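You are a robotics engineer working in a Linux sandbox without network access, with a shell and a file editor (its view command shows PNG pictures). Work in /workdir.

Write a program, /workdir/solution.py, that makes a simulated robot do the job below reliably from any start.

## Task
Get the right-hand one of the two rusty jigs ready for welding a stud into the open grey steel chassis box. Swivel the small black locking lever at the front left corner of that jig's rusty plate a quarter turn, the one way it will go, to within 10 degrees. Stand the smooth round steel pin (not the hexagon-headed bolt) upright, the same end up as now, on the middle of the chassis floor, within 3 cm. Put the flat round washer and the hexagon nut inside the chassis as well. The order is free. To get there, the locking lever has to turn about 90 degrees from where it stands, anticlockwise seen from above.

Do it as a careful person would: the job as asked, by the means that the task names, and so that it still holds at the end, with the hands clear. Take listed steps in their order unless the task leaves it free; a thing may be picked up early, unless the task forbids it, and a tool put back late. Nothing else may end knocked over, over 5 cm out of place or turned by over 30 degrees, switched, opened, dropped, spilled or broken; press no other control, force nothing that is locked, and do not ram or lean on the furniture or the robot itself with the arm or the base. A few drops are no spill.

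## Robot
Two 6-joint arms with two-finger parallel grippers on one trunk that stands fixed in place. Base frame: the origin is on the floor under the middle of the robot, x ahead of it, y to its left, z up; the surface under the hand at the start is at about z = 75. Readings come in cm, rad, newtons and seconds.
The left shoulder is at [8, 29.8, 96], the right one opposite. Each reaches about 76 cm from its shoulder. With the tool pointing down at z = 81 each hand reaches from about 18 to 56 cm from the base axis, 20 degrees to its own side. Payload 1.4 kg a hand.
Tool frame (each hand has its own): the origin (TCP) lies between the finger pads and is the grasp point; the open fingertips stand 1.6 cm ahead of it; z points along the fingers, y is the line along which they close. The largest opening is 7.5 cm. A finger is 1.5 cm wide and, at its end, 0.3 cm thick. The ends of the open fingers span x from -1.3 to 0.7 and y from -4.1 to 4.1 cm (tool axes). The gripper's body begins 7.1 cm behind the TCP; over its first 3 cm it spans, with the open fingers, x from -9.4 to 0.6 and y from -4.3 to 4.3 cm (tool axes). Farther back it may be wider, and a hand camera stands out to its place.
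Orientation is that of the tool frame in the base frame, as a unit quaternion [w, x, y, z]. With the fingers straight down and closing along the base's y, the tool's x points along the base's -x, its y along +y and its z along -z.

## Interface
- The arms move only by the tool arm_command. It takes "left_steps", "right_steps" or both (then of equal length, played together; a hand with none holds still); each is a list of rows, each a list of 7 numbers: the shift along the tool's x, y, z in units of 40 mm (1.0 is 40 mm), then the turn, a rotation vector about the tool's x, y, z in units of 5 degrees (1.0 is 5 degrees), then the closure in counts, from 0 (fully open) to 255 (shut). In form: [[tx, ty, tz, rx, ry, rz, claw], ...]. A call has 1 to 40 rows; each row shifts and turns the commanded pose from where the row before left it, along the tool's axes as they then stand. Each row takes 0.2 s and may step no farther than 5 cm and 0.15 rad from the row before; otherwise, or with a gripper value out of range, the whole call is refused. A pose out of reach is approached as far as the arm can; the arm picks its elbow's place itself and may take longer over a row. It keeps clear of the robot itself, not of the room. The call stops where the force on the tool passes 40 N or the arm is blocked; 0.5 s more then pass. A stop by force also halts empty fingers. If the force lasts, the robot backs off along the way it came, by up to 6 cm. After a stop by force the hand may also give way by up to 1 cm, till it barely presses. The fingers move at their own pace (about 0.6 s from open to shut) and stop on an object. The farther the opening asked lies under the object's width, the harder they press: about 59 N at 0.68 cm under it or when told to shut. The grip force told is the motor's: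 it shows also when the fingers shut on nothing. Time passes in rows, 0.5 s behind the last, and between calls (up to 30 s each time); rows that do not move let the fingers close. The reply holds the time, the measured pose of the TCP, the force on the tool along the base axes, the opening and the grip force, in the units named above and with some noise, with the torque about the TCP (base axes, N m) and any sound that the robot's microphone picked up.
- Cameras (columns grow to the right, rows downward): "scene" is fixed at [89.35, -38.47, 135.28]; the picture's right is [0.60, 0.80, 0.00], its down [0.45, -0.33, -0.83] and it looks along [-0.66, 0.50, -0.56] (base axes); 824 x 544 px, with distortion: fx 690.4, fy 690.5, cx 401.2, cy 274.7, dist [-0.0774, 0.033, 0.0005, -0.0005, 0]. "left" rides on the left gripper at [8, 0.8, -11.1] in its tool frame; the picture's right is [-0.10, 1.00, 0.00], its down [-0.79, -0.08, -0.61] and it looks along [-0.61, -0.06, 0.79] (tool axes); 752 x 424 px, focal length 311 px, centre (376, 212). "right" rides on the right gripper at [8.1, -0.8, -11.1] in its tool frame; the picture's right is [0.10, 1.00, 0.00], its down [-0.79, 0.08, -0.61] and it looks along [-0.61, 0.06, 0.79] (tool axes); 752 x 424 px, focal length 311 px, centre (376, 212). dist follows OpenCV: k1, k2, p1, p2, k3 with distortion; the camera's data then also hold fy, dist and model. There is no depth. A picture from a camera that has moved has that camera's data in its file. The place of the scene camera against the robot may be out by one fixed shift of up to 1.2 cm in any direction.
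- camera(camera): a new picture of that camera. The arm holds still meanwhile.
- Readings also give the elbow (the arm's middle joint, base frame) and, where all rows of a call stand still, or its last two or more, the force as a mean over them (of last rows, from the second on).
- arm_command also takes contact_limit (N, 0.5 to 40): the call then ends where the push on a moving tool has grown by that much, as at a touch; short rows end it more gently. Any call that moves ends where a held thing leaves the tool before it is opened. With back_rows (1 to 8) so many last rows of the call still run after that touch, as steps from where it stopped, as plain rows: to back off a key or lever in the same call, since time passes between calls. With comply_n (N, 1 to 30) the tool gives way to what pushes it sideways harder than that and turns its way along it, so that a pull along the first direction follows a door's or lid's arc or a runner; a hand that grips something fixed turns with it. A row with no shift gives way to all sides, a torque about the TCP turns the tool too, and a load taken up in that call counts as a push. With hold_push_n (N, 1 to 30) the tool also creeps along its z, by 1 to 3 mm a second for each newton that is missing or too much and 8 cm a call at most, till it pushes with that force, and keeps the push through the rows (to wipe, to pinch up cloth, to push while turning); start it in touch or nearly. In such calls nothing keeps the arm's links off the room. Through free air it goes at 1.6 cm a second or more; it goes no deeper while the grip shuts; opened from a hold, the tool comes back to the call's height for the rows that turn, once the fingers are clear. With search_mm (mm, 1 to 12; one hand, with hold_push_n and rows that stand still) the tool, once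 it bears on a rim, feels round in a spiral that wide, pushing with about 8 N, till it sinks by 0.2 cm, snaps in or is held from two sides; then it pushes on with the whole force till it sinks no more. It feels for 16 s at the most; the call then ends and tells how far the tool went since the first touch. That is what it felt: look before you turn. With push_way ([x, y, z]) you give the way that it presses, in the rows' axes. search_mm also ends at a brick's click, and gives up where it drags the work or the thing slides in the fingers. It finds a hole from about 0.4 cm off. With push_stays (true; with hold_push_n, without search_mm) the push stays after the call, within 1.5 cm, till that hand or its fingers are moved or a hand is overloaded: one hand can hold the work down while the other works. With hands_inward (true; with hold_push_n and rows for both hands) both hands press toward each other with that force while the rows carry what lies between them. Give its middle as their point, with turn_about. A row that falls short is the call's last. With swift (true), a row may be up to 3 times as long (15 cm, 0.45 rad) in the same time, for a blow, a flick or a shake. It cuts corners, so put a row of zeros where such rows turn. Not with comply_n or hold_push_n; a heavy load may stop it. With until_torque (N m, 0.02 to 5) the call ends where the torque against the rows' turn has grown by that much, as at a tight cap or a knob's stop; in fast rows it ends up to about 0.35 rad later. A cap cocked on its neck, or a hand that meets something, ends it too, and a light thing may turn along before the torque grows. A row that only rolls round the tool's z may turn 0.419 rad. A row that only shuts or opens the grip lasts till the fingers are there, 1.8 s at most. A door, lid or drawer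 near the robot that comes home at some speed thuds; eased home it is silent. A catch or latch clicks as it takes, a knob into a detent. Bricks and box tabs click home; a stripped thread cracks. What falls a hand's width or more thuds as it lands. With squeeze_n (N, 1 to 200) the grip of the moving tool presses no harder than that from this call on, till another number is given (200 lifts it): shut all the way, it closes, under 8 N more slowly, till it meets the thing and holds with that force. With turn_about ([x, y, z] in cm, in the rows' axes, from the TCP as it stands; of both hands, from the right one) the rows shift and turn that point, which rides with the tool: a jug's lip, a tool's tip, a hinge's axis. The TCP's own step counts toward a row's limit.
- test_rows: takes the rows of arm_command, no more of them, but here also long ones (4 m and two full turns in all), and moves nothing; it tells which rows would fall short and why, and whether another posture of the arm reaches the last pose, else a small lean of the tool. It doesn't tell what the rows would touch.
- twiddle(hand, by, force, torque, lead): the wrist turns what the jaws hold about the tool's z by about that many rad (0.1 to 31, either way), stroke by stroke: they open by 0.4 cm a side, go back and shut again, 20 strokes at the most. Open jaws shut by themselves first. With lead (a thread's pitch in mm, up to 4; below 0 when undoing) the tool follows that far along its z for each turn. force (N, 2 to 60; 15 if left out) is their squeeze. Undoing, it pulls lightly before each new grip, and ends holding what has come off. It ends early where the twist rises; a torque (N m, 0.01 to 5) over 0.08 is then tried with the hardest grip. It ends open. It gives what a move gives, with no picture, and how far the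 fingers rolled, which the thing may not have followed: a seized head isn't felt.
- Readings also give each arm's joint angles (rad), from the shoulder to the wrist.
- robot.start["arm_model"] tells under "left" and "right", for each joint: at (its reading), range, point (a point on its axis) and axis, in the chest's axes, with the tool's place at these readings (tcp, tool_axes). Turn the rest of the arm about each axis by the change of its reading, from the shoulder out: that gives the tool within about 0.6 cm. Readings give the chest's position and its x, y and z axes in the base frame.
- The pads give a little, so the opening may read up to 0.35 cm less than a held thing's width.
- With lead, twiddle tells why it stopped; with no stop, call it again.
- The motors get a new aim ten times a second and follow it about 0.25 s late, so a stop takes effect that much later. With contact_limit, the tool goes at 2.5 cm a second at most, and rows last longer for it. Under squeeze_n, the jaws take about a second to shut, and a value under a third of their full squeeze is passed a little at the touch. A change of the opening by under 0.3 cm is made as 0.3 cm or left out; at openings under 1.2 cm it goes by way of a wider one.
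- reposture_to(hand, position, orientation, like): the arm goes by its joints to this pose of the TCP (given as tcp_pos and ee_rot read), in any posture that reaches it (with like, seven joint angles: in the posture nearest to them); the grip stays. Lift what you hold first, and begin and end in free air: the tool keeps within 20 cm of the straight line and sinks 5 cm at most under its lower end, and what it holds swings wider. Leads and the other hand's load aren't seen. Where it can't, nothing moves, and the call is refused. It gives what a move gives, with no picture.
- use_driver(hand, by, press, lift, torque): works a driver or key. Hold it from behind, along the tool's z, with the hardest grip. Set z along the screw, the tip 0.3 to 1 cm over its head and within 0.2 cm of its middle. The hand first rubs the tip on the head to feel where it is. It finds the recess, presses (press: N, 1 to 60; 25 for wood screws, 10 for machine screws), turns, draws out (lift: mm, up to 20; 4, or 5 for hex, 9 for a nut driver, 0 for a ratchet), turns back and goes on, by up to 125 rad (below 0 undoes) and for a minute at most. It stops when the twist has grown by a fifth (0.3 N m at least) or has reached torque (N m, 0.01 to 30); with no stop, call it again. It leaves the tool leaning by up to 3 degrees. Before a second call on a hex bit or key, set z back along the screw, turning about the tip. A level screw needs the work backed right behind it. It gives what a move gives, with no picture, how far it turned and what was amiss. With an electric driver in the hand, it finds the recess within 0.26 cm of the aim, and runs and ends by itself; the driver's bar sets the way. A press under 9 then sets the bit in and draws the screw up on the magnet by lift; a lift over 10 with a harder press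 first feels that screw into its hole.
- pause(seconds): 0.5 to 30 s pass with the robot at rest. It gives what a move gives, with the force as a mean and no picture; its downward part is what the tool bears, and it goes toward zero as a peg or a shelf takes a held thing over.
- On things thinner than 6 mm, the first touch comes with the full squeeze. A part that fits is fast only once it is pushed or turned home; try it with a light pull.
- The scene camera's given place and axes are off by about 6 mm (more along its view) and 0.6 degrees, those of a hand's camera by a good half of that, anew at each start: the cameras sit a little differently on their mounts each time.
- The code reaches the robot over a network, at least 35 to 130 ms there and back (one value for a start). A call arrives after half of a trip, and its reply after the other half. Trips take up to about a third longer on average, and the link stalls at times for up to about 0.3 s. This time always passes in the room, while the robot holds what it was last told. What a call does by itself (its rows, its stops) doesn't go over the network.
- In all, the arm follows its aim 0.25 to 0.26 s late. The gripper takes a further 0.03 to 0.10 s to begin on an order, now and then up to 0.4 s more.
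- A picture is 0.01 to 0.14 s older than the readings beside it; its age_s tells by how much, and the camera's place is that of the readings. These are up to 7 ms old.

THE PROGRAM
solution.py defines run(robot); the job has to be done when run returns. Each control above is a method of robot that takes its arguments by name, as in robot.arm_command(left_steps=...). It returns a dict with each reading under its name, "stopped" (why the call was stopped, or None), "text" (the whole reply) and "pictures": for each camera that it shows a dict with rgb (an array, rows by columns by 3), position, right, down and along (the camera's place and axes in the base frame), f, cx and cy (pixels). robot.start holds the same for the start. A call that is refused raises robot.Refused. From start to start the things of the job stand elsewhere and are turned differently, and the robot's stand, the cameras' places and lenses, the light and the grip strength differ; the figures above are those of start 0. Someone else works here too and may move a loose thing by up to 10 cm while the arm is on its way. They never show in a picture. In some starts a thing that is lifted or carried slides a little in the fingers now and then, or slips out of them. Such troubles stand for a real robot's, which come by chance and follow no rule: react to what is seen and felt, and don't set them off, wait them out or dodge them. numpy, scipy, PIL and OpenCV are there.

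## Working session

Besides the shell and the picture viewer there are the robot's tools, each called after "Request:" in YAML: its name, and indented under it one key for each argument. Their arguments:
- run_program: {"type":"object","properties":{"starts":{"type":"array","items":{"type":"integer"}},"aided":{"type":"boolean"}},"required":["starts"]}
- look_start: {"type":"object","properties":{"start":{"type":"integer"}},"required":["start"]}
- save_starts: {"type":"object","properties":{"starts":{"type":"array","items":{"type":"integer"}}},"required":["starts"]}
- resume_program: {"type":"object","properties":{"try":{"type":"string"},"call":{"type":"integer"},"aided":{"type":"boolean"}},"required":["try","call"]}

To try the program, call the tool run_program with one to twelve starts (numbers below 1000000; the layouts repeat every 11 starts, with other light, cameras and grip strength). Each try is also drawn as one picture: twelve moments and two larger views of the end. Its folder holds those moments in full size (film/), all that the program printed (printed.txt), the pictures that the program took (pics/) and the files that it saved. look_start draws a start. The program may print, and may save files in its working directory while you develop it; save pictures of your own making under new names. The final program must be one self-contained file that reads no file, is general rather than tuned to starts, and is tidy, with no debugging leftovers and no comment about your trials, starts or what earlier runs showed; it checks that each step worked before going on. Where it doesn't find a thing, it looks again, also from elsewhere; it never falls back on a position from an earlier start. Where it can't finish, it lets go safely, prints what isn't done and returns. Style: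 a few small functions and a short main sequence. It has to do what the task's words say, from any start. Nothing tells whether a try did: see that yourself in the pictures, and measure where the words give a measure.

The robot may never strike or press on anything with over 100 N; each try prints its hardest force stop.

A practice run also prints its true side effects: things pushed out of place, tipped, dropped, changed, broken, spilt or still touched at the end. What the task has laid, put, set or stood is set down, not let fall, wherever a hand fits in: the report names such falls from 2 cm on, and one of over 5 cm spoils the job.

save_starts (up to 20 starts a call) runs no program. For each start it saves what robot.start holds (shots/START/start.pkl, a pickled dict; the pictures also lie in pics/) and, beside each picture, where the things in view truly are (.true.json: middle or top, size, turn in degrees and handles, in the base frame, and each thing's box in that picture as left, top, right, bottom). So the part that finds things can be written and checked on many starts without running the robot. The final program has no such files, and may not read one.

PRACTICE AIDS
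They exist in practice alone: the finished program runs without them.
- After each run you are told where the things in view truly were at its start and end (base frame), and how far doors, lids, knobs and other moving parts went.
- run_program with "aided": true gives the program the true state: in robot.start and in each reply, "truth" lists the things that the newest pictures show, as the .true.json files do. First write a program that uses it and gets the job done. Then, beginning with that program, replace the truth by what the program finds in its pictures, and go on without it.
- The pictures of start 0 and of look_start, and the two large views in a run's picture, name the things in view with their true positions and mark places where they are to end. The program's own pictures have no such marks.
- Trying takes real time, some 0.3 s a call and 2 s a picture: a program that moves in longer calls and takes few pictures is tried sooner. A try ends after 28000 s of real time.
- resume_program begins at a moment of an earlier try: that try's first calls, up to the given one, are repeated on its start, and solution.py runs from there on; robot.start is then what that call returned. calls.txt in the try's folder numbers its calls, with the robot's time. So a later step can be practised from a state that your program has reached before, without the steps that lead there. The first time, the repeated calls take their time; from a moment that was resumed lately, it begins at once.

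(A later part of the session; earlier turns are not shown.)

Request:
run_program:
  starts: [220,221,222,223,224,226,227,228,229,230]

```text
start 220: the program ran to its end; ended at 544 s after 262 calls; force stops 0; side effects: none; picture: runs/037_start220/film.png
truly, at the start (base frame, cm): locking lever middle [34.8, 13.1, 82.6], turned to 0.0 degrees (shut 0.0, open 90.0); stop pin middle [29.0, 9.2, 77.9], turned 123.0 degrees; steel chassis middle [49.5, -1.5, 84.6], turned -90.0 degrees; washer middle [28.9, 35.1, 75.1], turned -120.0 degrees; nut middle [26.5, 21.3, 75.4], turned 113.0 degrees; right swing clamp arm middle [47.6, -22.4, 90.5], turned to 0.0 degrees (shut 0.0, open 90.0); right swing clamp rod middle [51.6, -22.4, 87.3], slid to 0.0 (shut 0.0, open 1.2); air tube offcut middle [44.2, -38.8, 75.3], turned -90.0 degrees; start box lead middle [26.5, -31.0, 74.4]; steel strip middle [55.4, -36.7, 75.1], turned -72.0 degrees; red start button middle [51.1, -49.2, 82.8], slid to -0.0 (shut 0.0, open 0.4); start button box middle [50.4, -48.5, 78.9], turned -48.0 degrees; left swing clamp arm middle [48.5, 20.0, 91.7], turned to 0.0 degrees (shut 0.0, open 90.0); left swing clamp rod middle [46.2, 20.0, 87.5], slid to 0.0 (shut 0.0, open 3.0); bolt middle [28.0, -6.2, 75.9], turned -90.0 degrees; hammer middle [47.8, -72.0, 76.5], turned -105.0 degrees
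truly, at the end (base frame, cm): locking lever middle [34.0, 12.4, 82.6], turned to 83.7 degrees (shut 0.0, open 90.0); stop pin middle [49.8, -2.0, 83.1], turned 145.0 degrees; steel chassis middle [49.5, -1.5, 84.6], turned -90.0 degrees; washer middle [47.5, 9.0, 80.3], turned 159.0 degrees; nut middle [46.5, 5.7, 80.6], turned 57.0 degrees; start box lead middle [26.5, -31.0, 74.4]; right swing clamp arm middle [47.6, -22.4, 90.5], turned to 0.0 degrees (shut 0.0, open 90.0); left swing clamp rod middle [46.2, 20.0, 87.5], slid to 0.0 (shut 0.0, open 3.0); left swing clamp arm middle [48.5, 20.0, 91.7], turned to 0.0 degrees (shut 0.0, open 90.0); bolt middle [28.0, -6.2, 75.9], turned -90.0 degrees; right swing clamp rod middle [51.6, -22.4, 87.3], slid to 0.0 (shut 0.0, open 1.2); foot switch middle [33.6, 54.6, 79.3], turned -90.0 degrees; pedal lead middle [25.6, 38.9, 66.1]; air tube offcut middle [44.2, -38.8, 75.3], turned -90.0 degrees; rear jig near clamp rod middle [52.9, 52.1, 88.3], slid to 0.0 (shut 0.0, open 2.5); red start button middle [51.1, -49.2, 82.8], slid to -0.0 (shut 0.0, open 0.4)
truly, parts that move: locking lever turns from 0 (shut) to 90 (open) degrees: 0 at the start, 0 to 83.7 on the way, 83.7 at the end; right swing clamp arm turns from 0 (shut) to 90 (open) degrees: 0 at the start, 0 to 0 on the way, 0 at the end; right swing clamp rod slides from 0 (shut) to 12 (open) mm: 0 at the start, 0 to 0 on the way, 0 at the end; red start button slides from 0 (shut) to 4 (open) mm: -0 at the start, -0 to -0 on the way, -0 at the end; left swing clamp arm turns from 0 (shut) to 90 (open) degrees: 0 at the start, 0 to 0 on the way, 0 at the end; left swing clamp rod slides from 0 (shut) to 30 (open) mm: 0 at the start, 0 to 0 on the way, 0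 at the end; rear jig near clamp rod slides from 0 (shut) to 25 (open) mm: 0 at the start, 0 to 0 on the way, 0 at the end; rear jig near clamp arm turns from 0 (shut) to 90 (open) degrees: 0 at the start, 0 to 0 on the way, 0 at the end
The jig is ready.

start 221: the program ran to its end; ended at 536 s after 274 calls; force stops 0; side effects: none; picture: runs/037_start221/film.png
truly, at the start (base frame, cm): locking lever middle [34.8, 8.1, 82.6], turned to 0.0 degrees (shut 0.0, open 90.0); stop pin middle [31.2, -4.1, 77.9], turned 66.0 degrees; steel chassis middle [49.5, -6.5, 84.6], turned -90.0 degrees; washer middle [33.5, 27.6, 75.1], turned 77.0 degrees; nut middle [26.0, -12.8, 75.4], turned -55.0 degrees; start box lead middle [26.5, -36.0, 74.4]; left swing clamp rod middle [46.2, 15.0, 87.5], slid to 0.0 (shut 0.0, open 3.0); right swing clamp arm middle [47.6, -27.4, 90.5], turned to 0.0 degrees (shut 0.0, open 90.0); bolt middle [28.0, -19.3, 75.9], turned -90.0 degrees; left swing clamp arm middle [48.5, 15.0, 91.7], turned to 0.0 degrees (shut 0.0, open 90.0); right swing clamp rod middle [51.6, -27.4, 87.3], slid to 0.0 (shut 0.0, open 1.2); rear jig near clamp rod middle [52.9, 47.1, 88.3], slid to 0.0 (shut 0.0, open 2.5); foot switch middle [33.6, 49.6, 79.3], turned -90.0 degrees; air tube offcut middle [44.2, -43.8, 75.3], turned -90.0 degrees; rear jig near clamp arm middle [52.9, 49.4, 92.7], turned to 0.0 degrees (shut 0.0, open 90.0); pedal lead middle [25.6, 33.9, 66.1]
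truly, at the end (base frame, cm): locking lever middle [34.0, 7.3, 82.6], turned to 90.0 degrees (shut 0.0, open 90.0); stop pin middle [50.0, -6.3, 83.1], turned 91.0 degrees; steel chassis middle [49.5, -6.5, 84.6], turned -90.0 degrees; washer middle [47.0, 0.6, 80.3], turned -11.0 degrees; nut middle [47.1, -13.5, 80.6], turned -120.0 degrees; start box lead middle [26.5, -36.0, 74.4]; bolt middle [28.0, -19.3, 75.9], turned -90.0 degrees; right swing clamp arm middle [47.6, -27.4, 90.5], turned to 0.0 degrees (shut 0.0, open 90.0); foot switch middle [33.6, 49.6, 79.3], turned -90.0 degrees; left swing clamp rod middle [46.2, 15.0, 87.5], slid to 0.0 (shut 0.0, open 3.0); left swing clamp arm middle [48.5, 15.0, 91.7], turned to 0.0 degrees (shut 0.0, open 90.0); right swing clamp rod middle [51.6, -27.4, 87.3], slid to 0.0 (shut 0.0, open 1.2); pedal lead middle [25.6, 33.9, 66.1]; air tube offcut middle [44.2, -43.8, 75.3], turned -90.0 degrees; rear jig near clamp arm middle [52.9, 49.4, 92.7], turned to 0.0 degrees (shut 0.0, open 90.0); rear jig near clamp rod middle [52.9, 47.1, 88.3], slid to 0.0 (shut 0.0, open 2.5)
truly, parts that move: locking lever turns from 0 (shut) to 90 (open) degrees: 0 at the start, 0 to 90 on the way, 90 at the end; left swing clamp rod slides from 0 (shut) to 30 (open) mm: 0 at the start, 0 to 0 on the way, 0 at the end; right swing clamp arm turns from 0 (shut) to 90 (open) degrees: 0 at the start, 0 to 0 on the way, 0 at the end; left swing clamp arm turns from 0 (shut) to 90 (open) degrees: 0 at the start, 0 to 0 on the way, 0 at the end; right swing clamp rod slides from 0 (shut) to 12 (open) mm: 0 at the start, 0 to 0 on the way, 0 at the end; rear jig near clamp rod slides from 0 (shut) to 25 (open) mm: 0 at the start, 0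 to 0 on the way, 0 at the end; rear jig near clamp arm turns from 0 (shut) to 90 (open) degrees: 0 at the start, 0 to 0 on the way, 0 at the end; red start button slides from 0 (shut) to 4 (open) mm: -0 at the start, -0 to -0 on the way, -0 at the end
The jig is ready.

start 222: the program crashed; ended at 115 s after 55 calls; force stops 0; side effects: none; picture: runs/037_start222/film.png
truly, at the start (base frame, cm): locking lever middle [34.8, 13.1, 82.6], turned to 0.0 degrees (shut 0.0, open 90.0); stop pin middle [28.5, -8.9, 77.9], turned -62.0 degrees; steel chassis middle [49.5, -1.5, 84.6], turned -90.0 degrees; washer middle [39.1, 31.0, 75.1], turned 103.0 degrees; nut middle [27.4, -2.9, 75.4], turned 147.0 degrees; right swing clamp arm middle [47.6, -22.4, 90.5], turned to 0.0 degrees (shut 0.0, open 90.0); right swing clamp rod middle [51.6, -22.4, 87.3], slid to 0.0 (shut 0.0, open 1.2); air tube offcut middle [44.2, -38.8, 75.3], turned -90.0 degrees; start box lead middle [26.5, -31.0, 74.4]; steel strip middle [55.4, -36.7, 75.1], turned -72.0 degrees; red start button middle [51.1, -49.2, 82.8], slid to -0.0 (shut 0.0, open 0.4); bolt middle [28.0, -15.7, 75.9], turned -90.0 degrees; start button box middle [50.4, -48.5, 78.9], turned -48.0 degrees; foot switch middle [33.6, 54.6, 79.3], turned -90.0 degrees; rear jig near clamp arm middle [52.9, 54.4, 92.7], turned to 0.0 degrees (shut 0.0, open 90.0); rear jig near clamp rod middle [52.9, 52.1, 88.3], slid to 0.0 (shut 0.0, open 2.5)
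truly, at the end (base frame, cm): locking lever middle [34.8, 13.1, 82.6], turned to 0.0 degrees (shut 0.0, open 90.0); stop pin middle [28.6, -8.9, 77.9], turned -60.0 degrees; steel chassis middle [49.5, -1.5, 84.6], turned -90.0 degrees; washer middle [39.1, 31.0, 75.1], turned 103.0 degrees; nut middle [27.4, -2.9, 75.4], turned 147.0 degrees; bolt middle [28.0, -15.7, 75.9], turned -90.0 degrees; right swing clamp arm middle [47.6, -22.4, 90.5], turned to 0.0 degrees (shut 0.0, open 90.0); right swing clamp rod middle [51.6, -22.4, 87.3], slid to 0.0 (shut 0.0, open 1.2); left swing clamp rod middle [46.2, 20.0, 87.5], slid to 0.0 (shut 0.0, open 3.0); left swing clamp arm middle [48.5, 20.0, 91.7], turned to 0.0 degrees (shut 0.0, open 90.0); start box lead middle [26.5, -31.0, 74.4]; foot switch middle [33.6, 54.6, 79.3], turned -90.0 degrees; earth lead middle [25.9, 4.1, 67.6]; pedal lead middle [25.6, 38.9, 66.1]; air tube offcut middle [44.2, -38.8, 75.3], turned -90.0 degrees
truly, parts that move: locking lever turns from 0 (shut) to 90 (open) degrees: 0 at the start, 0 to 0 on the way, 0 at the end; right swing clamp arm turns from 0 (shut) to 90 (open) degrees: 0 at the start, 0 to 0 on the way, 0 at the end; right swing clamp rod slides from 0 (shut) to 12 (open) mm: 0 at the start, 0 to 0 on the way, 0 at the end; red start button slides from 0 (shut) to 4 (open) mm: -0 at the start, -0 to -0 on the way, -0 at the end; rear jig near clamp arm turns from 0 (shut) to 90 (open) degrees: 0 at the start, 0 to 0 on the way, 0 at the end; rear jig near clamp rod slides from 0 (shut) to 25 (open) mm: 0 at the start, 0 to 0 on the way, 0 at the end; left swing clamp rod slides from 0 (shut) to 30 (open) mm: 0 at the start, 0 to 0 on the way, 0 at the end; left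 swing clamp arm turns from 0 (shut) to 90 (open) degrees: 0 at the start, 0 to 0 on the way, 0 at the end
Traceback (most recent call last):
  File "solution.py", line 912, in run
    if turn_lever(bench) if step == "lever" else bring(bench, step):
                                                 ~~~~~^^^^^^^^^^^^^
  File "solution.py", line 873, in bring
    carry(bench, grasp, goal)
    ~~~~~^^^^^^^^^^^^^^^^^^^^
  File "solution.py", line 843, in carry
    overlook(arm, give.pose, arm.pose()[0][2], min(give.tilt, 0.35))
                  ^^^^^^^^^
AttributeError: 'NoneType' object has no attribute 'pose'

start 223: the program ran to its end; ended at 552 s after 289 calls; force stops 0; side effects: none; picture: runs/037_start223/film.png
truly, at the start (base frame, cm): locking lever middle [34.8, 8.1, 82.6], turned to 0.0 degrees (shut 0.0, open 90.0); stop pin middle [32.1, -5.0, 77.9], turned 115.0 degrees; steel chassis middle [49.5, -6.5, 84.6], turned -90.0 degrees; washer middle [27.1, 23.1, 75.1], turned -127.0 degrees; nut middle [27.5, 10.7, 75.4], turned 34.0 degrees; start box lead middle [26.5, -36.0, 74.4]; right swing clamp arm middle [47.6, -27.4, 90.5], turned to 0.0 degrees (shut 0.0, open 90.0); right swing clamp rod middle [51.6, -27.4, 87.3], slid to 0.0 (shut 0.0, open 1.2); bolt middle [28.0, -11.8, 75.9], turned -90.0 degrees; air tube offcut middle [44.2, -43.8, 75.3], turned -90.0 degrees; left swing clamp arm middle [48.5, 15.0, 91.7], turned to 0.0 degrees (shut 0.0, open 90.0); left swing clamp rod middle [46.2, 15.0, 87.5], slid to 0.0 (shut 0.0, open 3.0); steel strip middle [55.4, -41.7, 75.1], turned -72.0 degrees; red start button middle [51.1, -54.2, 82.8], slid to -0.0 (shut 0.0, open 0.4); start button box middle [50.4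, -53.5, 78.9], turned -48.0 degrees; earth lead middle [25.9, -0.9, 67.6]
truly, at the end (base frame, cm): locking lever middle [34.0, 7.3, 82.6], turned to 90.0 degrees (shut 0.0, open 90.0); stop pin middle [49.7, -6.4, 83.1], turned 152.0 degrees; steel chassis middle [49.5, -6.5, 84.6], turned -90.0 degrees; washer middle [47.2, 4.5, 80.3], turned -142.0 degrees; nut middle [47.3, 0.6, 80.6], turned 121.0 degrees; start box lead middle [26.5, -36.0, 74.4]; right swing clamp arm middle [47.6, -27.4, 90.5], turned to 0.0 degrees (shut 0.0, open 90.0); bolt middle [28.0, -11.8, 75.9], turned -90.0 degrees; foot switch middle [33.6, 49.6, 79.3], turned -90.0 degrees; left swing clamp rod middle [46.2, 15.0, 87.5], slid to 0.0 (shut 0.0, open 3.0); left swing clamp arm middle [48.5, 15.0, 91.7], turned to 0.0 degrees (shut 0.0, open 90.0); right swing clamp rod middle [51.6, -27.4, 87.3], slid to 0.0 (shut 0.0, open 1.2); pedal lead middle [25.6, 33.9, 66.1]; air tube offcut middle [44.2, -43.8, 75.3], turned -90.0 degrees; rear jig near clamp rod middle [52.9, 47.1, 88.3], slid to 0.0 (shut 0.0, open 2.5); rear jig near clamp arm middle [52.9, 49.4, 92.7], turned to 0.0 degrees (shut 0.0, open 90.0)
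truly, parts that move: locking lever turns from 0 (shut) to 90 (open) degrees: 0 at the start, 0 to 90 on the way, 90 at the end; right swing clamp arm turns from 0 (shut) to 90 (open) degrees: 0 at the start, 0 to 0 on the way, 0 at the end; right swing clamp rod slides from 0 (shut) to 12 (open) mm: 0 at the start, 0 to 0 on the way, 0 at the end; left swing clamp arm turns from 0 (shut) to 90 (open) degrees: 0 at the start, 0 to 0 on the way, 0 at the end; left swing clamp rod slides from 0 (shut) to 30 (open) mm: 0 at the start, 0 to 0 on the way, 0 at the end; red start button slides from 0 (shut) to 4 (open) mm: -0 at the start, -0 to -0 on the way, -0 at the end; rear jig near clamp rod slides from 0 (shut) to 25 (open) mm: 0 at the start, 0 to 0 on the way, 0 at the end; rear jig near clamp arm turns from 0 (shut) to 90 (open) degrees: 0 at the start, 0 to 0 on the way, 0 at the end
The jig is ready.

start 224: the program ran to its end; ended at 520 s after 276 calls; force stops 0; side effects: none; picture: runs/037_start224/film.png
truly, at the start (base frame, cm): locking lever middle [34.8, 8.1, 82.6], turned to 0.0 degrees (shut 0.0, open 90.0); stop pin middle [31.5, -17.1, 77.9], turned -53.0 degrees; steel chassis middle [49.5, -6.5, 84.6], turned -90.0 degrees; washer middle [29.3, 18.9, 75.1], turned -90.0 degrees; nut middle [25.2, 14.7, 75.4], turned 57.0 degrees; start box lead middle [26.5, -36.0, 74.4]; left swing clamp rod middle [46.2, 15.0, 87.5], slid to 0.0 (shut 0.0, open 3.0); right swing clamp arm middle [47.6, -27.4, 90.5], turned to 0.0 degrees (shut 0.0, open 90.0); left swing clamp arm middle [48.5, 15.0, 91.7], turned to 0.0 degrees (shut 0.0, open 90.0); bolt middle [28.0, -14.5, 75.9], turned -90.0 degrees; right swing clamp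 rod middle [51.6, -27.4, 87.3], slid to 0.0 (shut 0.0, open 1.2); rear jig near clamp rod middle [52.9, 47.1, 88.3], slid to 0.0 (shut 0.0, open 2.5); foot switch middle [33.6, 49.6, 79.3], turned -90.0 degrees; air tube offcut middle [44.2, -43.8, 75.3], turned -90.0 degrees; rear jig near clamp arm middle [52.9, 49.4, 92.7], turned to 0.0 degrees (shut 0.0, open 90.0); pedal lead middle [25.6, 33.9, 66.1]
truly, at the end (base frame, cm): locking lever middle [34.0, 7.3, 82.6], turned to 90.0 degrees (shut 0.0, open 90.0); stop pin middle [49.4, -7.0, 83.1], turned -54.0 degrees; steel chassis middle [49.5, -6.5, 84.6], turned -90.0 degrees; washer middle [47.0, 4.5, 80.3], turned -116.0 degrees; nut middle [47.2, 0.4, 80.6], turned 111.0 degrees; start box lead middle [26.5, -36.0, 74.4]; right swing clamp arm middle [47.6, -27.4, 90.5], turned to 0.0 degrees (shut 0.0, open 90.0); bolt middle [28.0, -14.5, 75.9], turned -90.0 degrees; foot switch middle [33.6, 49.6, 79.3], turned -90.0 degrees; left swing clamp rod middle [46.2, 15.0, 87.5], slid to 0.0 (shut 0.0, open 3.0); left swing clamp arm middle [48.5, 15.0, 91.7], turned to 0.0 degrees (shut 0.0, open 90.0); pedal lead middle [25.6, 33.9, 66.1]; right swing clamp rod middle [51.6, -27.4, 87.3], slid to 0.0 (shut 0.0, open 1.2); air tube offcut middle [44.2, -43.8, 75.3], turned -90.0 degrees; rear jig near clamp rod middle [52.9, 47.1, 88.3], slid to 0.0 (shut 0.0, open 2.5); rear jig near clamp arm middle [52.9, 49.4, 92.7], turned to 0.0 degrees (shut 0.0, open 90.0)
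truly, parts that move: locking lever turns from 0 (shut) to 90 (open) degrees: 0 at the start, 0 to 90 on the way, 90 at the end; left swing clamp rod slides from 0 (shut) to 30 (open) mm: 0 at the start, 0 to 0 on the way, 0 at the end; right swing clamp arm turns from 0 (shut) to 90 (open) degrees: 0 at the start, 0 to 0 on the way, 0 at the end; left swing clamp arm turns from 0 (shut) to 90 (open) degrees: 0 at the start, 0 to 0 on the way, 0 at the end; right swing clamp rod slides from 0 (shut) to 12 (open) mm: 0 at the start, 0 to 0 on the way, 0 at the end; rear jig near clamp rod slides from 0 (shut) to 25 (open) mm: 0 at the start, 0 to 0 on the way, 0 at the end; rear jig near clamp arm turns from 0 (shut) to 90 (open) degrees: 0 at the start, 0 to 0 on the way, 0 at the end; red start button slides from 0 (shut) to 4 (open) mm: -0 at the start, -0 to -0 on the way, -0 at the end
The jig is ready.

start 226: the program ran to its end; ended at 519 s after 266 calls; force stops 0; side effects: none; picture: runs/037_start226/film.png
truly, at the start (base frame, cm): locking lever middle [34.8, 13.1, 82.6], turned to 0.0 degrees (shut 0.0, open 90.0); stop pin middle [28.0, 14.7, 77.9], turned 160.0 degrees; steel chassis middle [49.5, -1.5, 84.6], turned -90.0 degrees; washer middle [25.7, 28.7, 75.1], turned 54.0 degrees; nut middle [27.1, 19.8, 75.4], turned 113.0 degrees; right swing clamp arm middle [47.6, -22.4, 90.5], turned to 0.0 degrees (shut 0.0, open 90.0); right swing clamp rod middle [51.6, -22.4, 87.3], slid to 0.0 (shut 0.0, open 1.2); air tube offcut middle [44.2, -38.8, 75.3], turned -90.0 degrees; start box lead middle [26.5, -31.0, 74.4]; steel strip middle [55.4, -36.7, 75.1], turned -72.0 degrees; red start button middle [51.1, -49.2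, 82.8], slid to -0.0 (shut 0.0, open 0.4); start button box middle [50.4, -48.5, 78.9], turned -48.0 degrees; left swing clamp arm middle [48.5, 20.0, 91.7], turned to 0.0 degrees (shut 0.0, open 90.0); left swing clamp rod middle [46.2, 20.0, 87.5], slid to 0.0 (shut 0.0, open 3.0); bolt middle [28.0, 1.0, 75.9], turned -90.0 degrees; hammer middle [47.8, -72.0, 76.5], turned -105.0 degrees
truly, at the end (base frame, cm): locking lever middle [34.0, 12.3, 82.6], turned to 90.0 degrees (shut 0.0, open 90.0); stop pin middle [49.9, -2.1, 83.1], turned -155.0 degrees; steel chassis middle [49.5, -1.5, 84.6], turned -90.0 degrees; washer middle [47.0, 9.0, 80.3], turned 4.0 degrees; nut middle [47.6, 5.1, 80.6], turned 60.0 degrees; start box lead middle [26.5, -31.0, 74.4]; right swing clamp arm middle [47.6, -22.4, 90.5], turned to 0.0 degrees (shut 0.0, open 90.0); left swing clamp rod middle [46.2, 20.0, 87.5], slid to 0.0 (shut 0.0, open 3.0); left swing clamp arm middle [48.5, 20.0, 91.7], turned to 0.0 degrees (shut 0.0, open 90.0); used test coupon middle [31.2, -58.0, 116.1], turned -90.0 degrees; foot switch middle [33.6, 54.6, 79.3], turned -90.0 degrees; right swing clamp rod middle [51.6, -22.4, 87.3], slid to 0.0 (shut 0.0, open 1.2); pedal lead middle [25.6, 38.9, 66.1]; air tube offcut middle [44.2, -38.8, 75.3], turned -90.0 degrees; bolt middle [28.0, 1.0, 75.9], turned -90.0 degrees; red start button middle [51.1, -49.2, 82.8], slid to -0.0 (shut 0.0, open 0.4)
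truly, parts that move: locking lever turns from 0 (shut) to 90 (open) degrees: 0 at the start, 0 to 90 on the way, 90 at the end; right swing clamp arm turns from 0 (shut) to 90 (open) degrees: 0 at the start, 0 to 0 on the way, 0 at the end; right swing clamp rod slides from 0 (shut) to 12 (open) mm: 0 at the start, 0 to 0 on the way, 0 at the end; red start button slides from 0 (shut) to 4 (open) mm: -0 at the start, -0 to -0 on the way, -0 at the end; left swing clamp arm turns from 0 (shut) to 90 (open) degrees: 0 at the start, 0 to 0 on the way, 0 at the end; left swing clamp rod slides from 0 (shut) to 30 (open) mm: 0 at the start, 0 to 0 on the way, 0 at the end; rear jig near clamp rod slides from 0 (shut) to 25 (open) mm: 0 at the start, 0 to 0 on the way, 0 at the end; rear jig near clamp arm turns from 0 (shut) to 90 (open) degrees: 0 at the start, 0 to 0 on the way, 0 at the end
The jig is ready.

start 227: the program ran to its end; ended at 556 s after 297 calls; force stops 0; side effects: none; picture: runs/037_start227/film.png
truly, at the start (base frame, cm): locking lever middle [34.8, 8.1, 82.6], turned to 0.0 degrees (shut 0.0, open 90.0); stop pin middle [32.6, -11.9, 77.9], turned 155.0 degrees; steel chassis middle [53.1, -4.8, 84.6], turned -72.0 degrees; washer middle [26.5, 25.2, 75.1], turned 120.0 degrees; nut middle [29.5, 5.0, 75.4], turned -33.0 degrees; start box lead middle [26.5, -36.0, 74.4]; right swing clamp arm middle [47.6, -27.4, 90.5], turned to 0.0 degrees (shut 0.0, open 90.0); right swing clamp rod middle [51.6, -27.4, 87.3], slid to 0.0 (shut 0.0, open 1.2); bolt middle [28.0, -13.2, 75.9], turned -90.0 degrees; air tube offcut middle [44.2, -43.8, 75.3], turned -90.0 degrees; left swing clamp arm middle [48.5, 15.0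, 91.7], turned to 0.0 degrees (shut 0.0, open 90.0); left swing clamp rod middle [46.2, 15.0, 87.5], slid to 0.0 (shut 0.0, open 3.0); steel strip middle [55.4, -41.7, 75.1], turned -72.0 degrees; red start button middle [51.1, -54.2, 82.8], slid to -0.0 (shut 0.0, open 0.4); start button box middle [50.4, -53.5, 78.9], turned -48.0 degrees; earth lead middle [25.9, -0.9, 67.6]
truly, at the end (base frame, cm): locking lever middle [34.0, 7.3, 82.6], turned to 90.0 degrees (shut 0.0, open 90.0); stop pin middle [53.4, -4.7, 83.1], turned -150.0 degrees; steel chassis middle [53.1, -4.8, 84.6], turned -72.0 degrees; washer middle [47.3, 5.1, 80.3], turned -173.0 degrees; nut middle [52.5, -12.5, 80.6], turned -161.0 degrees; start box lead middle [26.5, -36.0, 74.4]; right swing clamp arm middle [47.6, -27.4, 90.5], turned to 0.0 degrees (shut 0.0, open 90.0); bolt middle [28.0, -13.2, 75.9], turned -90.0 degrees; left swing clamp rod middle [46.2, 15.0, 87.5], slid to 0.0 (shut 0.0, open 3.0); left swing clamp arm middle [48.5, 15.0, 91.7], turned to 0.0 degrees (shut 0.0, open 90.0); right swing clamp rod middle [51.6, -27.4, 87.3], slid to 0.0 (shut 0.0, open 1.2); pedal lead middle [25.6, 33.9, 66.1]; air tube offcut middle [44.2, -43.8, 75.3], turned -90.0 degrees; red start button middle [51.1, -54.2, 82.8], slid to -0.0 (shut 0.0, open 0.4); earth lead middle [25.9, -0.9, 67.6]; steel strip middle [55.4, -41.7, 75.1], turned -72.0 degrees
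truly, parts that move: locking lever turns from 0 (shut) to 90 (open) degrees: 0 at the start, 0 to 90 on the way, 90 at the end; right swing clamp arm turns from 0 (shut) to 90 (open) degrees: 0 at the start, 0 to 0 on the way, 0 at the end; right swing clamp rod slides from 0 (shut) to 12 (open) mm: 0 at the start, 0 to 0 on the way, 0 at the end; left swing clamp arm turns from 0 (shut) to 90 (open) degrees: 0 at the start, 0 to 0 on the way, 0 at the end; left swing clamp rod slides from 0 (shut) to 30 (open) mm: 0 at the start, 0 to 0 on the way, 0 at the end; red start button slides from 0 (shut) to 4 (open) mm: -0 at the start, -0 to -0 on the way, -0 at the end; rear jig near clamp rod slides from 0 (shut) to 25 (open) mm: 0 at the start, 0 to 0 on the way, 0 at the end; rear jig near clamp arm turns from 0 (shut) to 90 (open) degrees: 0 at the start, 0 to 0 on the way, 0 at the end
The jig is ready.

start 228: the program ran to its end; ended at 555 s after 276 calls; force stops 0; side effects: none; picture: runs/037_start228/film.png
truly, at the start (base frame, cm): locking lever middle [34.8, 13.1, 82.6], turned to 0.0 degrees (shut 0.0, open 90.0); stop pin middle [29.5, 19.5, 77.9], turned 22.0 degrees; steel chassis middle [49.5, -1.5, 84.6], turned -90.0 degrees; washer middle [37.8, 33.7, 75.1], turned 135.0 degrees; nut middle [25.7, 23.9, 75.4], turned 82.0 degrees; right swing clamp arm middle [47.6, -22.4, 90.5], turned to 0.0 degrees (shut 0.0, open 90.0); right swing clamp rod middle [51.6, -22.4, 87.3], slid to 0.0 (shut 0.0, open 1.2); air tube offcut middle [44.2, -38.8, 75.3], turned -90.0 degrees; start box lead middle [26.5, -31.0, 74.4]; steel strip middle [55.4, -36.7, 75.1], turned -72.0 degrees; red start button middle [51.1, -49.2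, 82.8], slid to -0.0 (shut 0.0, open 0.4); left swing clamp arm middle [48.5, 20.0, 91.7], turned to 0.0 degrees (shut 0.0, open 90.0); start button box middle [50.4, -48.5, 78.9], turned -48.0 degrees; left swing clamp rod middle [46.2, 20.0, 87.5], slid to 0.0 (shut 0.0, open 3.0); bolt middle [28.0, -2.9, 75.9], turned -90.0 degrees; hammer middle [47.8, -72.0, 76.5], turned -105.0 degrees
truly, at the end (base frame, cm): locking lever middle [34.0, 12.3, 82.6], turned to 90.0 degrees (shut 0.0, open 90.0); stop pin middle [49.7, -1.6, 83.1], turned 86.0 degrees; steel chassis middle [49.5, -1.5, 84.6], turned -90.0 degrees; washer middle [47.2, 9.8, 80.3], turned 88.0 degrees; nut middle [47.1, 5.6, 80.6], turned 179.0 degrees; start box lead middle [26.5, -31.0, 74.4]; right swing clamp arm middle [47.6, -22.4, 90.5], turned to 0.0 degrees (shut 0.0, open 90.0); left swing clamp rod middle [46.2, 20.0, 87.5], slid to 0.0 (shut 0.0, open 3.0); left swing clamp arm middle [48.5, 20.0, 91.7], turned to 0.0 degrees (shut 0.0, open 90.0); right swing clamp rod middle [51.6, -22.4, 87.3], slid to 0.0 (shut 0.0, open 1.2); foot switch middle [33.6, 54.6, 79.3], turned -90.0 degrees; pedal lead middle [25.6, 38.9, 66.1]; air tube offcut middle [44.2, -38.8, 75.3], turned -90.0 degrees; bolt middle [28.0, -2.9, 75.9], turned -90.0 degrees; red start button middle [51.1, -49.2, 82.8], slid to -0.0 (shut 0.0, open 0.4); rear jig near clamp rod middle [52.9, 52.1, 88.3], slid to 0.0 (shut 0.0, open 2.5)
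truly, parts that move: locking lever turns from 0 (shut) to 90 (open) degrees: 0 at the start, 0 to 90 on the way, 90 at the end; right swing clamp arm turns from 0 (shut) to 90 (open) degrees: 0 at the start, 0 to 0 on the way, 0 at the end; right swing clamp rod slides from 0 (shut) to 12 (open) mm: 0 at the start, 0 to 0 on the way, 0 at the end; red start button slides from 0 (shut) to 4 (open) mm: -0 at the start, -0 to -0 on the way, -0 at the end; left swing clamp arm turns from 0 (shut) to 90 (open) degrees: 0 at the start, 0 to 0 on the way, 0 at the end; left swing clamp rod slides from 0 (shut) to 30 (open) mm: 0 at the start, 0 to 0 on the way, 0 at the end; rear jig near clamp rod slides from 0 (shut) to 25 (open) mm: 0 at the start, 0 to 0 on the way, 0 at the end; rear jig near clamp arm turns from 0 (shut) to 90 (open) degrees: 0 at the start, 0 to 0 on the way, 0 at the end
The jig is ready.

start 229: the program ran to its end; ended at 531 s after 287 calls; force stops 0; side effects: none; picture: runs/037_start229/film.png
truly, at the start (base frame, cm): locking lever middle [29.8, 3.1, 82.6], turned to 0.0 degrees (shut 0.0, open 90.0); stop pin middle [20.3, -13.8, 77.9], turned 94.0 degrees; steel chassis middle [44.5, -11.5, 84.6], turned -90.0 degrees; washer middle [32.5, 25.1, 75.1], turned 140.0 degrees; nut middle [24.8, 12.0, 75.4], turned -18.0 degrees; rear jig near clamp rod middle [47.9, 42.1, 88.3], slid to 0.0 (shut 0.0, open 2.5); rear jig near clamp arm middle [47.9, 44.4, 92.7], turned to 0.0 degrees (shut 0.0, open 90.0); left swing clamp rod middle [41.2, 10.0, 87.5], slid to 0.0 (shut 0.0, open 3.0); foot switch middle [28.6, 44.6, 79.3], turned -90.0 degrees; left swing clamp arm middle [43.5, 10.0, 91.7], turned to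 0.0 degrees (shut 0.0, open 90.0); bolt middle [23.0, -19.4, 75.9], turned -90.0 degrees; pedal lead middle [20.6, 28.9, 66.1]; right swing clamp arm middle [42.6, -32.4, 90.5], turned to 0.0 degrees (shut 0.0, open 90.0); right swing clamp rod middle [46.6, -32.4, 87.3], slid to 0.0 (shut 0.0, open 1.2); earth lead middle [20.9, -5.9, 67.6]; start box lead middle [21.5, -41.0, 74.4]
truly, at the end (base frame, cm): locking lever middle [29.0, 2.4, 82.6], turned to 86.1 degrees (shut 0.0, open 90.0); stop pin middle [44.1, -11.7, 83.1], turned 145.0 degrees; steel chassis middle [44.5, -11.5, 84.6], turned -90.0 degrees; washer middle [42.1, -0.8, 80.3], turned 109.0 degrees; nut middle [41.8, -4.4, 80.6], turned 60.0 degrees; right swing clamp arm middle [42.6, -32.4, 90.5], turned to 0.0 degrees (shut 0.0, open 90.0); bolt middle [23.0, -19.4, 75.9], turned -90.0 degrees; foot switch middle [28.6, 44.6, 79.3], turned -90.0 degrees; start box lead middle [21.5, -41.0, 74.4]; right swing clamp rod middle [46.6, -32.4, 87.3], slid to 0.0 (shut 0.0, open 1.2); left swing clamp rod middle [41.2, 10.0, 87.5], slid to 0.0 (shut 0.0, open 3.0); left swing clamp arm middle [43.5, 10.0, 91.7], turned to 0.0 degrees (shut 0.0, open 90.0); rear jig near clamp arm middle [47.9, 44.4, 92.7], turned to 0.0 degrees (shut 0.0, open 90.0); rear jig near clamp rod middle [47.9, 42.1, 88.3], slid to 0.0 (shut 0.0, open 2.5); pedal lead middle [20.6, 28.9, 66.1]; air tube offcut middle [39.1, -48.8, 75.3], turned -90.0 degrees
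truly, parts that move: locking lever turns from 0 (shut) to 90 (open) degrees: 0 at the start, 0 to 86.1 on the way, 86.1 at the end; rear jig near clamp rod slides from 0 (shut) to 25 (open) mm: 0 at the start, 0 to 0 on the way, 0 at the end; rear jig near clamp arm turns from 0 (shut) to 90 (open) degrees: 0 at the start, 0 to 0 on the way, 0 at the end; left swing clamp rod slides from 0 (shut) to 30 (open) mm: 0 at the start, 0 to 0 on the way, 0 at the end; left swing clamp arm turns from 0 (shut) to 90 (open) degrees: 0 at the start, 0 to 0 on the way, 0 at the end; right swing clamp arm turns from 0 (shut) to 90 (open) degrees: 0 at the start, 0 to 0 on the way, 0 at the end; right swing clamp rod slides from 0 (shut) to 12 (open) mm: 0 at the start, 0 to 0 on the way, 0 at the end; red start button slides from 0 (shut) to 4 (open) mm: -0 at the start, -0 to -0 on the way, -0 at the end
The jig is ready.

start 230: the program ran to its end; ended at 526 s after 266 calls; force stops 0; side effects: none; picture: runs/037_start230/film.png
truly, at the start (base frame, cm): locking lever middle [29.8, 8.1, 82.6], turned to 0.0 degrees (shut 0.0, open 90.0); stop pin middle [24.4, 3.7, 77.9], turned 47.0 degrees; steel chassis middle [44.5, -6.5, 84.6], turned -90.0 degrees; washer middle [24.5, 29.1, 75.1], turned -157.0 degrees; nut middle [22.8, 14.9, 75.4], turned -169.0 degrees; right swing clamp arm middle [42.6, -27.4, 90.5], turned to 0.0 degrees (shut 0.0, open 90.0); right swing clamp rod middle [46.6, -27.4, 87.3], slid to 0.0 (shut 0.0, open 1.2); start box lead middle [21.5, -36.0, 74.4]; air tube offcut middle [39.2, -43.8, 75.3], turned -90.0 degrees; left swing clamp arm middle [43.5, 15.0, 91.7], turned to 0.0 degrees (shut 0.0, open 90.0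); left swing clamp rod middle [41.2, 15.0, 87.5], slid to 0.0 (shut 0.0, open 3.0); steel strip middle [50.4, -41.7, 75.1], turned -72.0 degrees; bolt middle [23.0, -6.6, 75.9], turned -90.0 degrees; red start button middle [46.1, -54.2, 82.8], slid to -0.0 (shut 0.0, open 0.4); start button box middle [45.4, -53.5, 78.9], turned -48.0 degrees; earth lead middle [20.9, -0.9, 67.6]
truly, at the end (base frame, cm): locking lever middle [29.0, 7.3, 82.6], turned to 90.0 degrees (shut 0.0, open 90.0); stop pin middle [44.9, -6.3, 83.1], turned -27.0 degrees; steel chassis middle [44.5, -6.5, 84.6], turned -90.0 degrees; washer middle [41.9, 4.2, 80.3], turned -134.0 degrees; nut middle [41.9, 0.6, 80.6], turned -82.0 degrees; right swing clamp arm middle [42.6, -27.4, 90.5], turned to 0.0 degrees (shut 0.0, open 90.0); start box lead middle [21.5, -36.0, 74.4]; left swing clamp rod middle [41.2, 15.0, 87.5], slid to 0.0 (shut 0.0, open 3.0); left swing clamp arm middle [43.5, 15.0, 91.7], turned to 0.0 degrees (shut 0.0, open 90.0); right swing clamp rod middle [46.6, -27.4, 87.3], slid to 0.0 (shut 0.0, open 1.2); foot switch middle [28.6, 49.6, 79.3], turned -90.0 degrees; bolt middle [23.0, -6.6, 75.9], turned -90.0 degrees; pedal lead middle [20.6, 33.9, 66.1]; air tube offcut middle [39.2, -43.8, 75.3], turned -90.0 degrees; rear jig near clamp rod middle [47.9, 47.1, 88.3], slid to 0.0 (shut 0.0, open 2.5); rear jig near clamp arm middle [47.9, 49.4, 92.7], turned to 0.0 degrees (shut 0.0, open 90.0)
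truly, parts that move: locking lever turns from 0 (shut) to 90 (open) degrees: 0 at the start, 0 to 90 on the way, 90 at the end; right swing clamp arm turns from 0 (shut) to 90 (open) degrees: 0 at the start, 0 to 0 on the way, 0 at the end; right swing clamp rod slides from 0 (shut) to 12 (open) mm: 0 at the start, 0 to 0 on the way, 0 at the end; left swing clamp arm turns from 0 (shut) to 90 (open) degrees: 0 at the start, 0 to 0 on the way, 0 at the end; left swing clamp rod slides from 0 (shut) to 30 (open) mm: 0 at the start, 0 to 0 on the way, 0 at the end; red start button slides from 0 (shut) to 4 (open) mm: -0 at the start, -0 to -0 on the way, -0 at the end; rear jig near clamp arm turns from 0 (shut) to 90 (open) degrees: 0 at the start, 0 to 0 on the way, 0 at the end; rear jig near clamp rod slides from 0 (shut) to 25 (open) mm: 0 at the start, 0 to 0 on the way, 0 at the end
The jig is ready.
```

```bash
cd /workdir && cat src/f_plan.py src/g_job.py
```

```text
# ---- Planning

# A way to hold a thing: its width there, how far along its x, the fingertips' height above its foot,
# how far the thing rises above them, the squeeze (a round thing would shoot out of a hard one), how far
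# the thing leans and, where shut fingers serve as a hook, how far behind the thing they go.
Hold = namedtuple("Hold", "thing width along height depth squeeze pitch behind", defaults=[0, 0])
UPRIGHT = {"pin": Hold("pin", 1.65, 0, 4.2, 1.6, 18), "nut": Hold("nut", 1.65, 0, 0, 0.8, 200),
           "washer": Hold("washer", 2.4, 0, 0, 0.3, 200)}
BY_CAP = Hold("fallen pin", 1.65, 2.35, 0, 1.6, 18)
BY_SHANK = [Hold("fallen pin", 1.2, along, 0, 1.2, 10) for along in (0, -1.2, -2.4)]
BACKHAND, RIGHTING = np.radians([-25, 87])  # the tilt at a lying pin's cap, and the swing that rights it
TILTS, ALL_ROUND = np.radians(np.arange(-10, 41, 5)), np.radians(np.arange(0, 360, 5))
LENGTHWISE = np.radians([-30, -15, 0, 15, 30, 150, 165, 180, 195, 210])

# A finger along the tool's z: how far back its x reaches, and its thickness.
FINGER = [(1.6, -0.6, 0.3), (0.8, -1.2, 0.5), (0, -1.8, 0.7), (-1.5, -2.9, 1), (-2.4, -3.6, 1.3),
          (-3.3, -4.3, 1.6), (-4.8, -6.3, 2.3), (-6.3, -9.4, 2.3)]
PAD = np.array([(x, 0, z) for z in np.linspace(-1.4, 1.6, 31) for x in np.arange(0.6, 0.67 * z - 1.75, -0.1)])
BODY = np.r_[grid((-4.4, 0, -7.1), (5, 4.5, 0), 1.1), grid((-5, 0, -15.7), (7, 3.5, 3.5), 3.5)]
CAMERA = [(4.5, 0, -11)] + [(8.9 + 1.8 * np.cos(a), y, 1.8 * np.sin(a) - 12.3)
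                            for a in ALL_ROUND[::9] for y in (-2, 0, 2)]


@cache
def hand(gap):
    """Points all over the hand, in the tool's axes."""
    fingers = [(x, side * (gap / 2 + out), z) for z, back, thick in FINGER
               for x in np.linspace(back, 0.6, 6) for out in (0, thick) for side in (1, -1)]
    return np.r_[BODY, CAMERA, fingers, [(0, 0, 1.6)]]


class Grasp:
    """How an arm's hand stands at a thing: turned against it, swung forward by tilt and sideways by lean."""

    def __init__(self, arm, hold, pose, turn, tilt, lean=0.0):
        self.arm, self.hold, self.pose, self.turn, self.tilt, self.lean = arm, hold, pose, turn, tilt, lean
        self.frame = Rotation.from_euler("ZY", [pose[3], hold.pitch]).as_matrix()
        self.axes = self.frame @ facing(turn, tilt, lean)
        self.gap = hold.width + 1.3 if hold.width else 0
        way_up = UP - self.axes[:, 1] * self.axes[2, 1]  # along the pads' faces
        self.slant = way_up / way_up[2] - UP
        self.roll = np.arccos(np.cos(pose[3] + turn - arm.bearing(pose)))

    def tcp(self):
        hold, pad = self.hold, PAD @ self.axes.T @ self.frame
        tip = pad[:, 2].min() - abs(np.sin(self.lean)) * (self.gap / 2 + 0.3)
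        x, y, _ = pad[pad[:, 2] < tip + hold.depth].mean(0)
        spot = beside(self.pose, *spin((0, hold.pitch, 0)) @ (hold.along, 0, hold.height))
        return spot - self.frame @ (x, y, tip) + (hold.behind, 0, 0)

    def above(self, height):
        return self.tcp() + UP * height + self.slant * min(height, 4.5)

    def room(self, bench, points):
        return bench.room(points, self.hold.thing, self.pose[2], self.gap == 0)

    def hand_points(self):
        points = self.tcp() + hand(self.gap) @ self.axes.T
        return np.r_[points, points + 2.5 * (UP + self.slant)] if self.lean else points

    def room_after(self, bench, way):
        """The room that the hand and the thing have when both are shifted."""
        x0, x1, y0, y1, _ = BULK[self.hold.thing]
        thing = [beside(self.pose, x, y, 0.5) for x in (x0, 0, x1) for y in (y0, y1)]
        return self.room(bench, np.r_[self.hand_points(), thing] + way)

    def cost(self, bench):
        """Low where the hand has room, an easy posture and a free view, and has not tried the like before."""
        arm, thing = self.arm, self.hold.thing
        cost = 4 * np.exp(-2 * self.room(bench, self.hand_points())) + 0.02 * apart(self.pose, arm.base)
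        cost += abs(self.tilt) + 2 * abs(self.lean) + 0.3 * self.roll
        if self.pose is bench.things.get(thing):
            for height in (0, 3):
                sightline = np.linspace(self.pose[:3] + UP, self.above(height) + self.axes @ arm.eye, 20)
                cost += 0.6 * (self.room(bench, sightline[4:]) < 0)
            cost += 0.6 * abs(np.sin(3 * self.turn)) * (0 < self.hold.width < 2) - self.hold.behind
            cost += sum(np.exp(-apart(self.pose, old.pose) ** 2 / 4 - 3 * ((self.axes - old.axes) ** 2).sum())
                        for old in arm.tried)
        return cost

    def in_reach(self):
        """Whether the arm gets there, and stays clear of the other one, which is parked."""
        return (abs(self.hand_points()[:, 1] + self.arm.base[1]).min() > 12
                and all(self.arm.solve(self.tcp() + UP * z, self.axes, 0.1) is not None for z in (0, 2)))


def ranked(bench, *choices):
    """The possible grasps with these arms, holds, poses, turns, tilts and leans: (cost, grasp), best first."""
    grasps = [grasp for grasp in starmap(Grasp, product(*choices)) if grasp.roll < 1.95]
    costed = sorted(((grasp.cost(bench), grasp) for grasp in grasps), key=first)
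    return ((cost, grasp) for cost, grasp in costed if cost < 8 and grasp.in_reach())


def best(bench, *choices):
    return next(ranked(bench, *choices), (np.inf, None))


def into_chassis(bench, take):
    """The best grasp to set a thing down with: the pin upright in the middle, the others clear of it."""
    if "pin" in take.hold.thing:
        hold, places, tilt = UPRIGHT["pin"], [(0, 0)], take.tilt + RIGHTING * (take.hold is BY_CAP)
    else:
        hold, places, tilt = take.hold, [(-2.5, y) for y in (-11, -7, 7, 11)], np.clip(take.tilt, 0.15, 0.35)
    spots = [np.r_[beside(bench.chassis, x, y, FLOOR - PLATE), 0] for x, y in places]
    return best(bench, [take.arm], [hold], spots, ALL_ROUND, [tilt])


def into_the_open(bench, take):
    """The best grasp to lay the fallen pin down with, where a hand has room to take it by its cap."""
    spots = [bench.jig + (-7, y, TABLE - PLATE, way * np.pi / 2) for y in range(-30, 24, 3) for way in (1, -1)]
    ways = [(np.inf, None)]
    for later, again in ranked(bench, bench.arms, [BY_CAP], spots, [0], [BACKHAND]):
        cost, give = best(bench, [take.arm], [take.hold], [again.pose], [np.pi * (take.turn > 1)], [take.tilt])
        ways.append((cost + later + 3.5, give))
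    return min(ways, key=first)


def carries(bench, goal, holds, turns, tilts, leans=(0,)):
    """For each arm and tilt, the best way to take a thing to a goal: (cost, grasp, goal)."""
    for arm, tilt in product(bench.arms, tilts):
        cost, take = best(bench, [arm], holds, [bench.things[holds[0].thing]], turns, [tilt], leans)
        if take:
            yield cost + goal(bench, take)[0], take, goal


def plan(bench, name):
    """The best next move with a thing: a grasp and its goal, or a hook, which has none."""
    if name == "pin" and "fallen pin" in bench.things:
        name = "fallen pin"
        ways = [*carries(bench, into_chassis, [BY_CAP], [0], [BACKHAND, BACKHAND + 0.08]),
                *carries(bench, into_the_open, BY_SHANK, LENGTHWISE, TILTS[::2], (-0.4, -0.2, 0, 0.2, 0.4))]
    elif name == "pin" and "leaning pin" in bench.things:
        name = "leaning pin"
        holds = [UPRIGHT["pin"]._replace(thing=name, along=-0.4, height=4.6, pitch=bench.pitch)]
        ways = [*carries(bench, into_chassis, holds, ALL_ROUND, TILTS + 0.2)]
    elif name in bench.things:
        ways = [*carries(bench, into_chassis, [UPRIGHT[name]], ALL_ROUND, TILTS if name == "pin" else TILTS[:-2])]
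    else:
        raise Trouble(f"the {name} is not to be seen")
    pose = bench.things[name]
    x, y, z, _ = pose - bench.jig
    if BULK[name][4] < 2 and x > -4.5 and -39 < y < 12 and z < -2:
        hooks = [Hold(name, 0, 0, 0, 0.5, 0, behind=behind) for behind in (0.4, 1, 1.7)]
        cost, hook = best(bench, bench.arms, hooks, [pose], LENGTHWISE + np.pi / 2 - pose[3], TILTS[:7:2],
                          np.linspace(-0.8, 0.8, 11))
        ways.append((cost + (10 if "pin" in name else 3.5), hook, None))
    cost, grasp, goal = min(ways, key=first, default=(np.inf, None, None))
    if cost == np.inf:
        raise Trouble(f"neither hand can get at the {name}")
    return grasp, goal


# ---- The job

def sight(bench, grasp, aloft):
    """Find a thing anew from close by. The hand may shade the streak on a lying pin, so that need not show."""
    thing, view = grasp.hold.thing, grasp.arm.look(bench.marks if aloft else None)
    reach, rise, least = (1.5, 0.3, 0.4) if aloft else (0.9, 0, 0.25)
    rise, least = {"fallen pin": (0, 0.6), "leaning pin": (rise, 0.3)}.get(thing, (rise, least))
    shape = leaning_pin(grasp.hold.pitch) if grasp.hold.pitch else SHAPES[thing]
    pose, match = find([view], shape, grid(grasp.pose, (reach, reach, rise, 0.3), 0.15), (0.1, 0.1, rise / 3, 0.1))
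    if match > least:
        grasp.pose = pose
    elif aloft and thing != "fallen pin":
        raise Trouble(f"the {thing} is no longer where it was")


def straddle(bench, grasp):
    """Set the fingertips on the ground on both sides of a low thing."""
    arm = grasp.arm
    for slack in (1, 1.3, 2, 3):
        if not arm.sink(grasp.tcp(), grasp.axes, 1.2, grasp.slant):
            raise Trouble(f"there is no ground beside the {grasp.hold.thing}")
        grasp.pose[2] += arm.pose()[0][2] - grasp.tcp()[2]
        if "pin" in grasp.hold.thing and grasp.pose[2] > bench.ground(grasp.pose[:3]) + 0.45:
            raise Trouble("the hand does not get down to the pin")
        sight(bench, grasp, aloft=False)
        if (abs((arm.pose()[0] - grasp.tcp()) @ grasp.axes) / slack < (0.15, 0.35, 1)).all():
            return
        arm.move([grasp.above(1.5)], grasp.axes)
    raise Trouble(f"the fingers do not get round the {grasp.hold.thing}")


def holding(grasp):
    return grasp.arm.gap == 0 and abs(grasp.arm.read("opening") / grasp.hold.width - 1) < 0.2


def approach(bench, grasp):
    """Close in on a thing, finding it anew on the way down."""
    arm, (x, y, _) = grasp.arm, grasp.above(9)
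    arm.tried.append(grasp)
    arm.move([(x, y, TRAVEL), (x, y, CLEAR)], grasp.axes)
    arm.look(bench.marks)
    arm.grip(grasp.gap)
    for height in (5, 2.2) if grasp.hold.height else (9, 3):
        arm.settle(grasp.above(height), grasp.axes, 0.1 * height)
        sight(bench, grasp, aloft=True)


def pick(bench, grasp):
    arm, hold = grasp.arm, grasp.hold
    if not hold.height:
        straddle(bench, grasp)
    elif arm.sink(grasp.tcp(), grasp.axes, slant=grasp.slant):
        raise Trouble(f"something is in the way of the {hold.thing}")
    for squeeze in (min(hold.squeeze, 25), hold.squeeze):
        arm.grip(0, squeeze_n=squeeze)
    if not holding(grasp):
        raise Trouble(f"the fingers missed the {hold.thing}")


def lift(bench, grasp):
    """Raise the held thing, first drawing it out from under whatever overhangs it."""
    arm = grasp.arm
    aside = max(grid(0.8 * UP, (4, 4, 0), 0.5),
                key=lambda way: min(grasp.room_after(bench, way), 0.5) - 0.2 * np.linalg.norm(way[:2]))
    if aside[:2].any():
        arm.move([arm.pose()[0] + aside], grasp.axes, 1.0)
        grasp.pose[:2] += aside[:2]
    arm.rise(TRAVEL if "pin" in grasp.hold.thing else CLEAR + 1.6)


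def put(grasp):
    """Set the held thing down, let go and lift the hand."""
    arm, hold, tcp = grasp.arm, grasp.hold, grasp.tcp()
    arm.move([(*tcp[:2], z) for z in np.linspace(arm.pose()[0][2], tcp[2] + 2.5, 4)], grasp.axes)
    if not arm.sink(tcp, grasp.axes, 2):
        raise Trouble(f"there is no ground under the {hold.thing}")
    if not holding(grasp):
        raise Trouble(f"the {hold.thing} has left the hand")
    arm.play([(arm.aim + arm.read("joint angles")) / 2])
    for wider in (0.6, 2) if hold.height else (0.8,):
        arm.grip(hold.width + wider)
    arm.rise()


def carry(bench, take, goal):
    """Take a thing to its goal; where that fails, put it back."""
    arm, give = take.arm, goal(bench, take)[1]
    pick(bench, take)
    try:
        lift(bench, take)
        if goal is into_chassis:
            overlook(arm, give.pose, arm.pose()[0][2], min(give.tilt, 0.35))
            view = arm.look(bench.marks)
            if view.match([CHASSIS], bench.chassis[None]) < 0.35:
                bench.find_chassis([view], bench.chassis[:3])
                give = goal(bench, take)[1] or take
        put(give)
        bench.last_seen[give.hold.thing] = give.pose
    finally:
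        if holding(take):
            arm.rise()
            put(take)


def rake(bench, hook):
    """Set the shut fingers down behind a thing and draw it away from the plate's edge."""
    arm, ways = hook.arm, np.outer(np.arange(0.5, hook.pose[0] - bench.jig[0] + 7.5, 0.5), (-1, 0, 0))
    while len(ways) > 4 and hook.room_after(bench, ways[-1]) < 0:
        ways = ways[:-1]
    try:
        arm.sink(hook.tcp(), hook.axes, 1.2, hook.slant)
        arm.nudge(ways)
    finally:
        arm.move([hook.above(4.5)], hook.axes)


def bring(bench, name):
    """Take a thing into the chassis, or else to where there is room for that; tells whether it is in."""
    grasp, goal = plan(bench, name)
    approach(bench, grasp)
    if goal:
        carry(bench, grasp, goal)
    else:
        rake(bench, grasp)
    return goal is into_chassis


def turn_lever(bench):
    """Reach behind the handle with the left finger and draw it round to its stop."""
    arm, axes, gap = bench.arms[0], facing(*np.radians([10, 20])), 5.0

    def tcp_at(angle):
        behind = beside(np.r_[bench.jig[:3], angle], 2.8, -0.45, 2.67)
        return behind - axes @ (0.6, gap / 2, 0.3)

    arm.move([(*tcp_at(np.pi / 2)[:2], TRAVEL), tcp_at(np.pi / 2) + UP * 7], axes)
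    bench.find_lever([arm.look(bench.marks)])
    start, arm.gap = bench.lever[3] - 0.2, gap
    arm.settle(tcp_at(start) + UP * 6, axes, 0.2)
    if arm.sink(tcp_at(start), axes):
        raise Trouble("the finger does not get behind the lever")
    for angle in np.arange(start, np.pi + 0.45, 0.1):
        arm.steer(tcp_at(angle), axes)
        if np.linalg.norm(arm.read("ft_force")) > (12 if angle > np.pi else 25):
            break
    arm.settle(tcp_at(angle - 0.5), axes, 0.3)
    return angle > np.pi - 0.2


def run(robot):
    bench, attempts, finished = Bench(robot), [], set()
    steps = undone = ("pin", "nut", "washer", "lever")
    for rounds_left in range(16, -1, -1):
        try:
            bench.survey(sidestep=4 * np.sin(1.4 * (16 - rounds_left)))
            undone = [step for step in steps if step not in finished & bench.done()]
            if not (undone and rounds_left):
                break
            step = min(undone, key=lambda step: attempts.count(step) // 4)
            attempts.append(step)
            if turn_lever(bench) if step == "lever" else bring(bench, step):
                finished.add(step)
        except (Trouble, robot.Refused) as trouble:
            print(trouble)
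    print("Not done: " + ", ".join(undone) if undone else "The jig is ready.")
```

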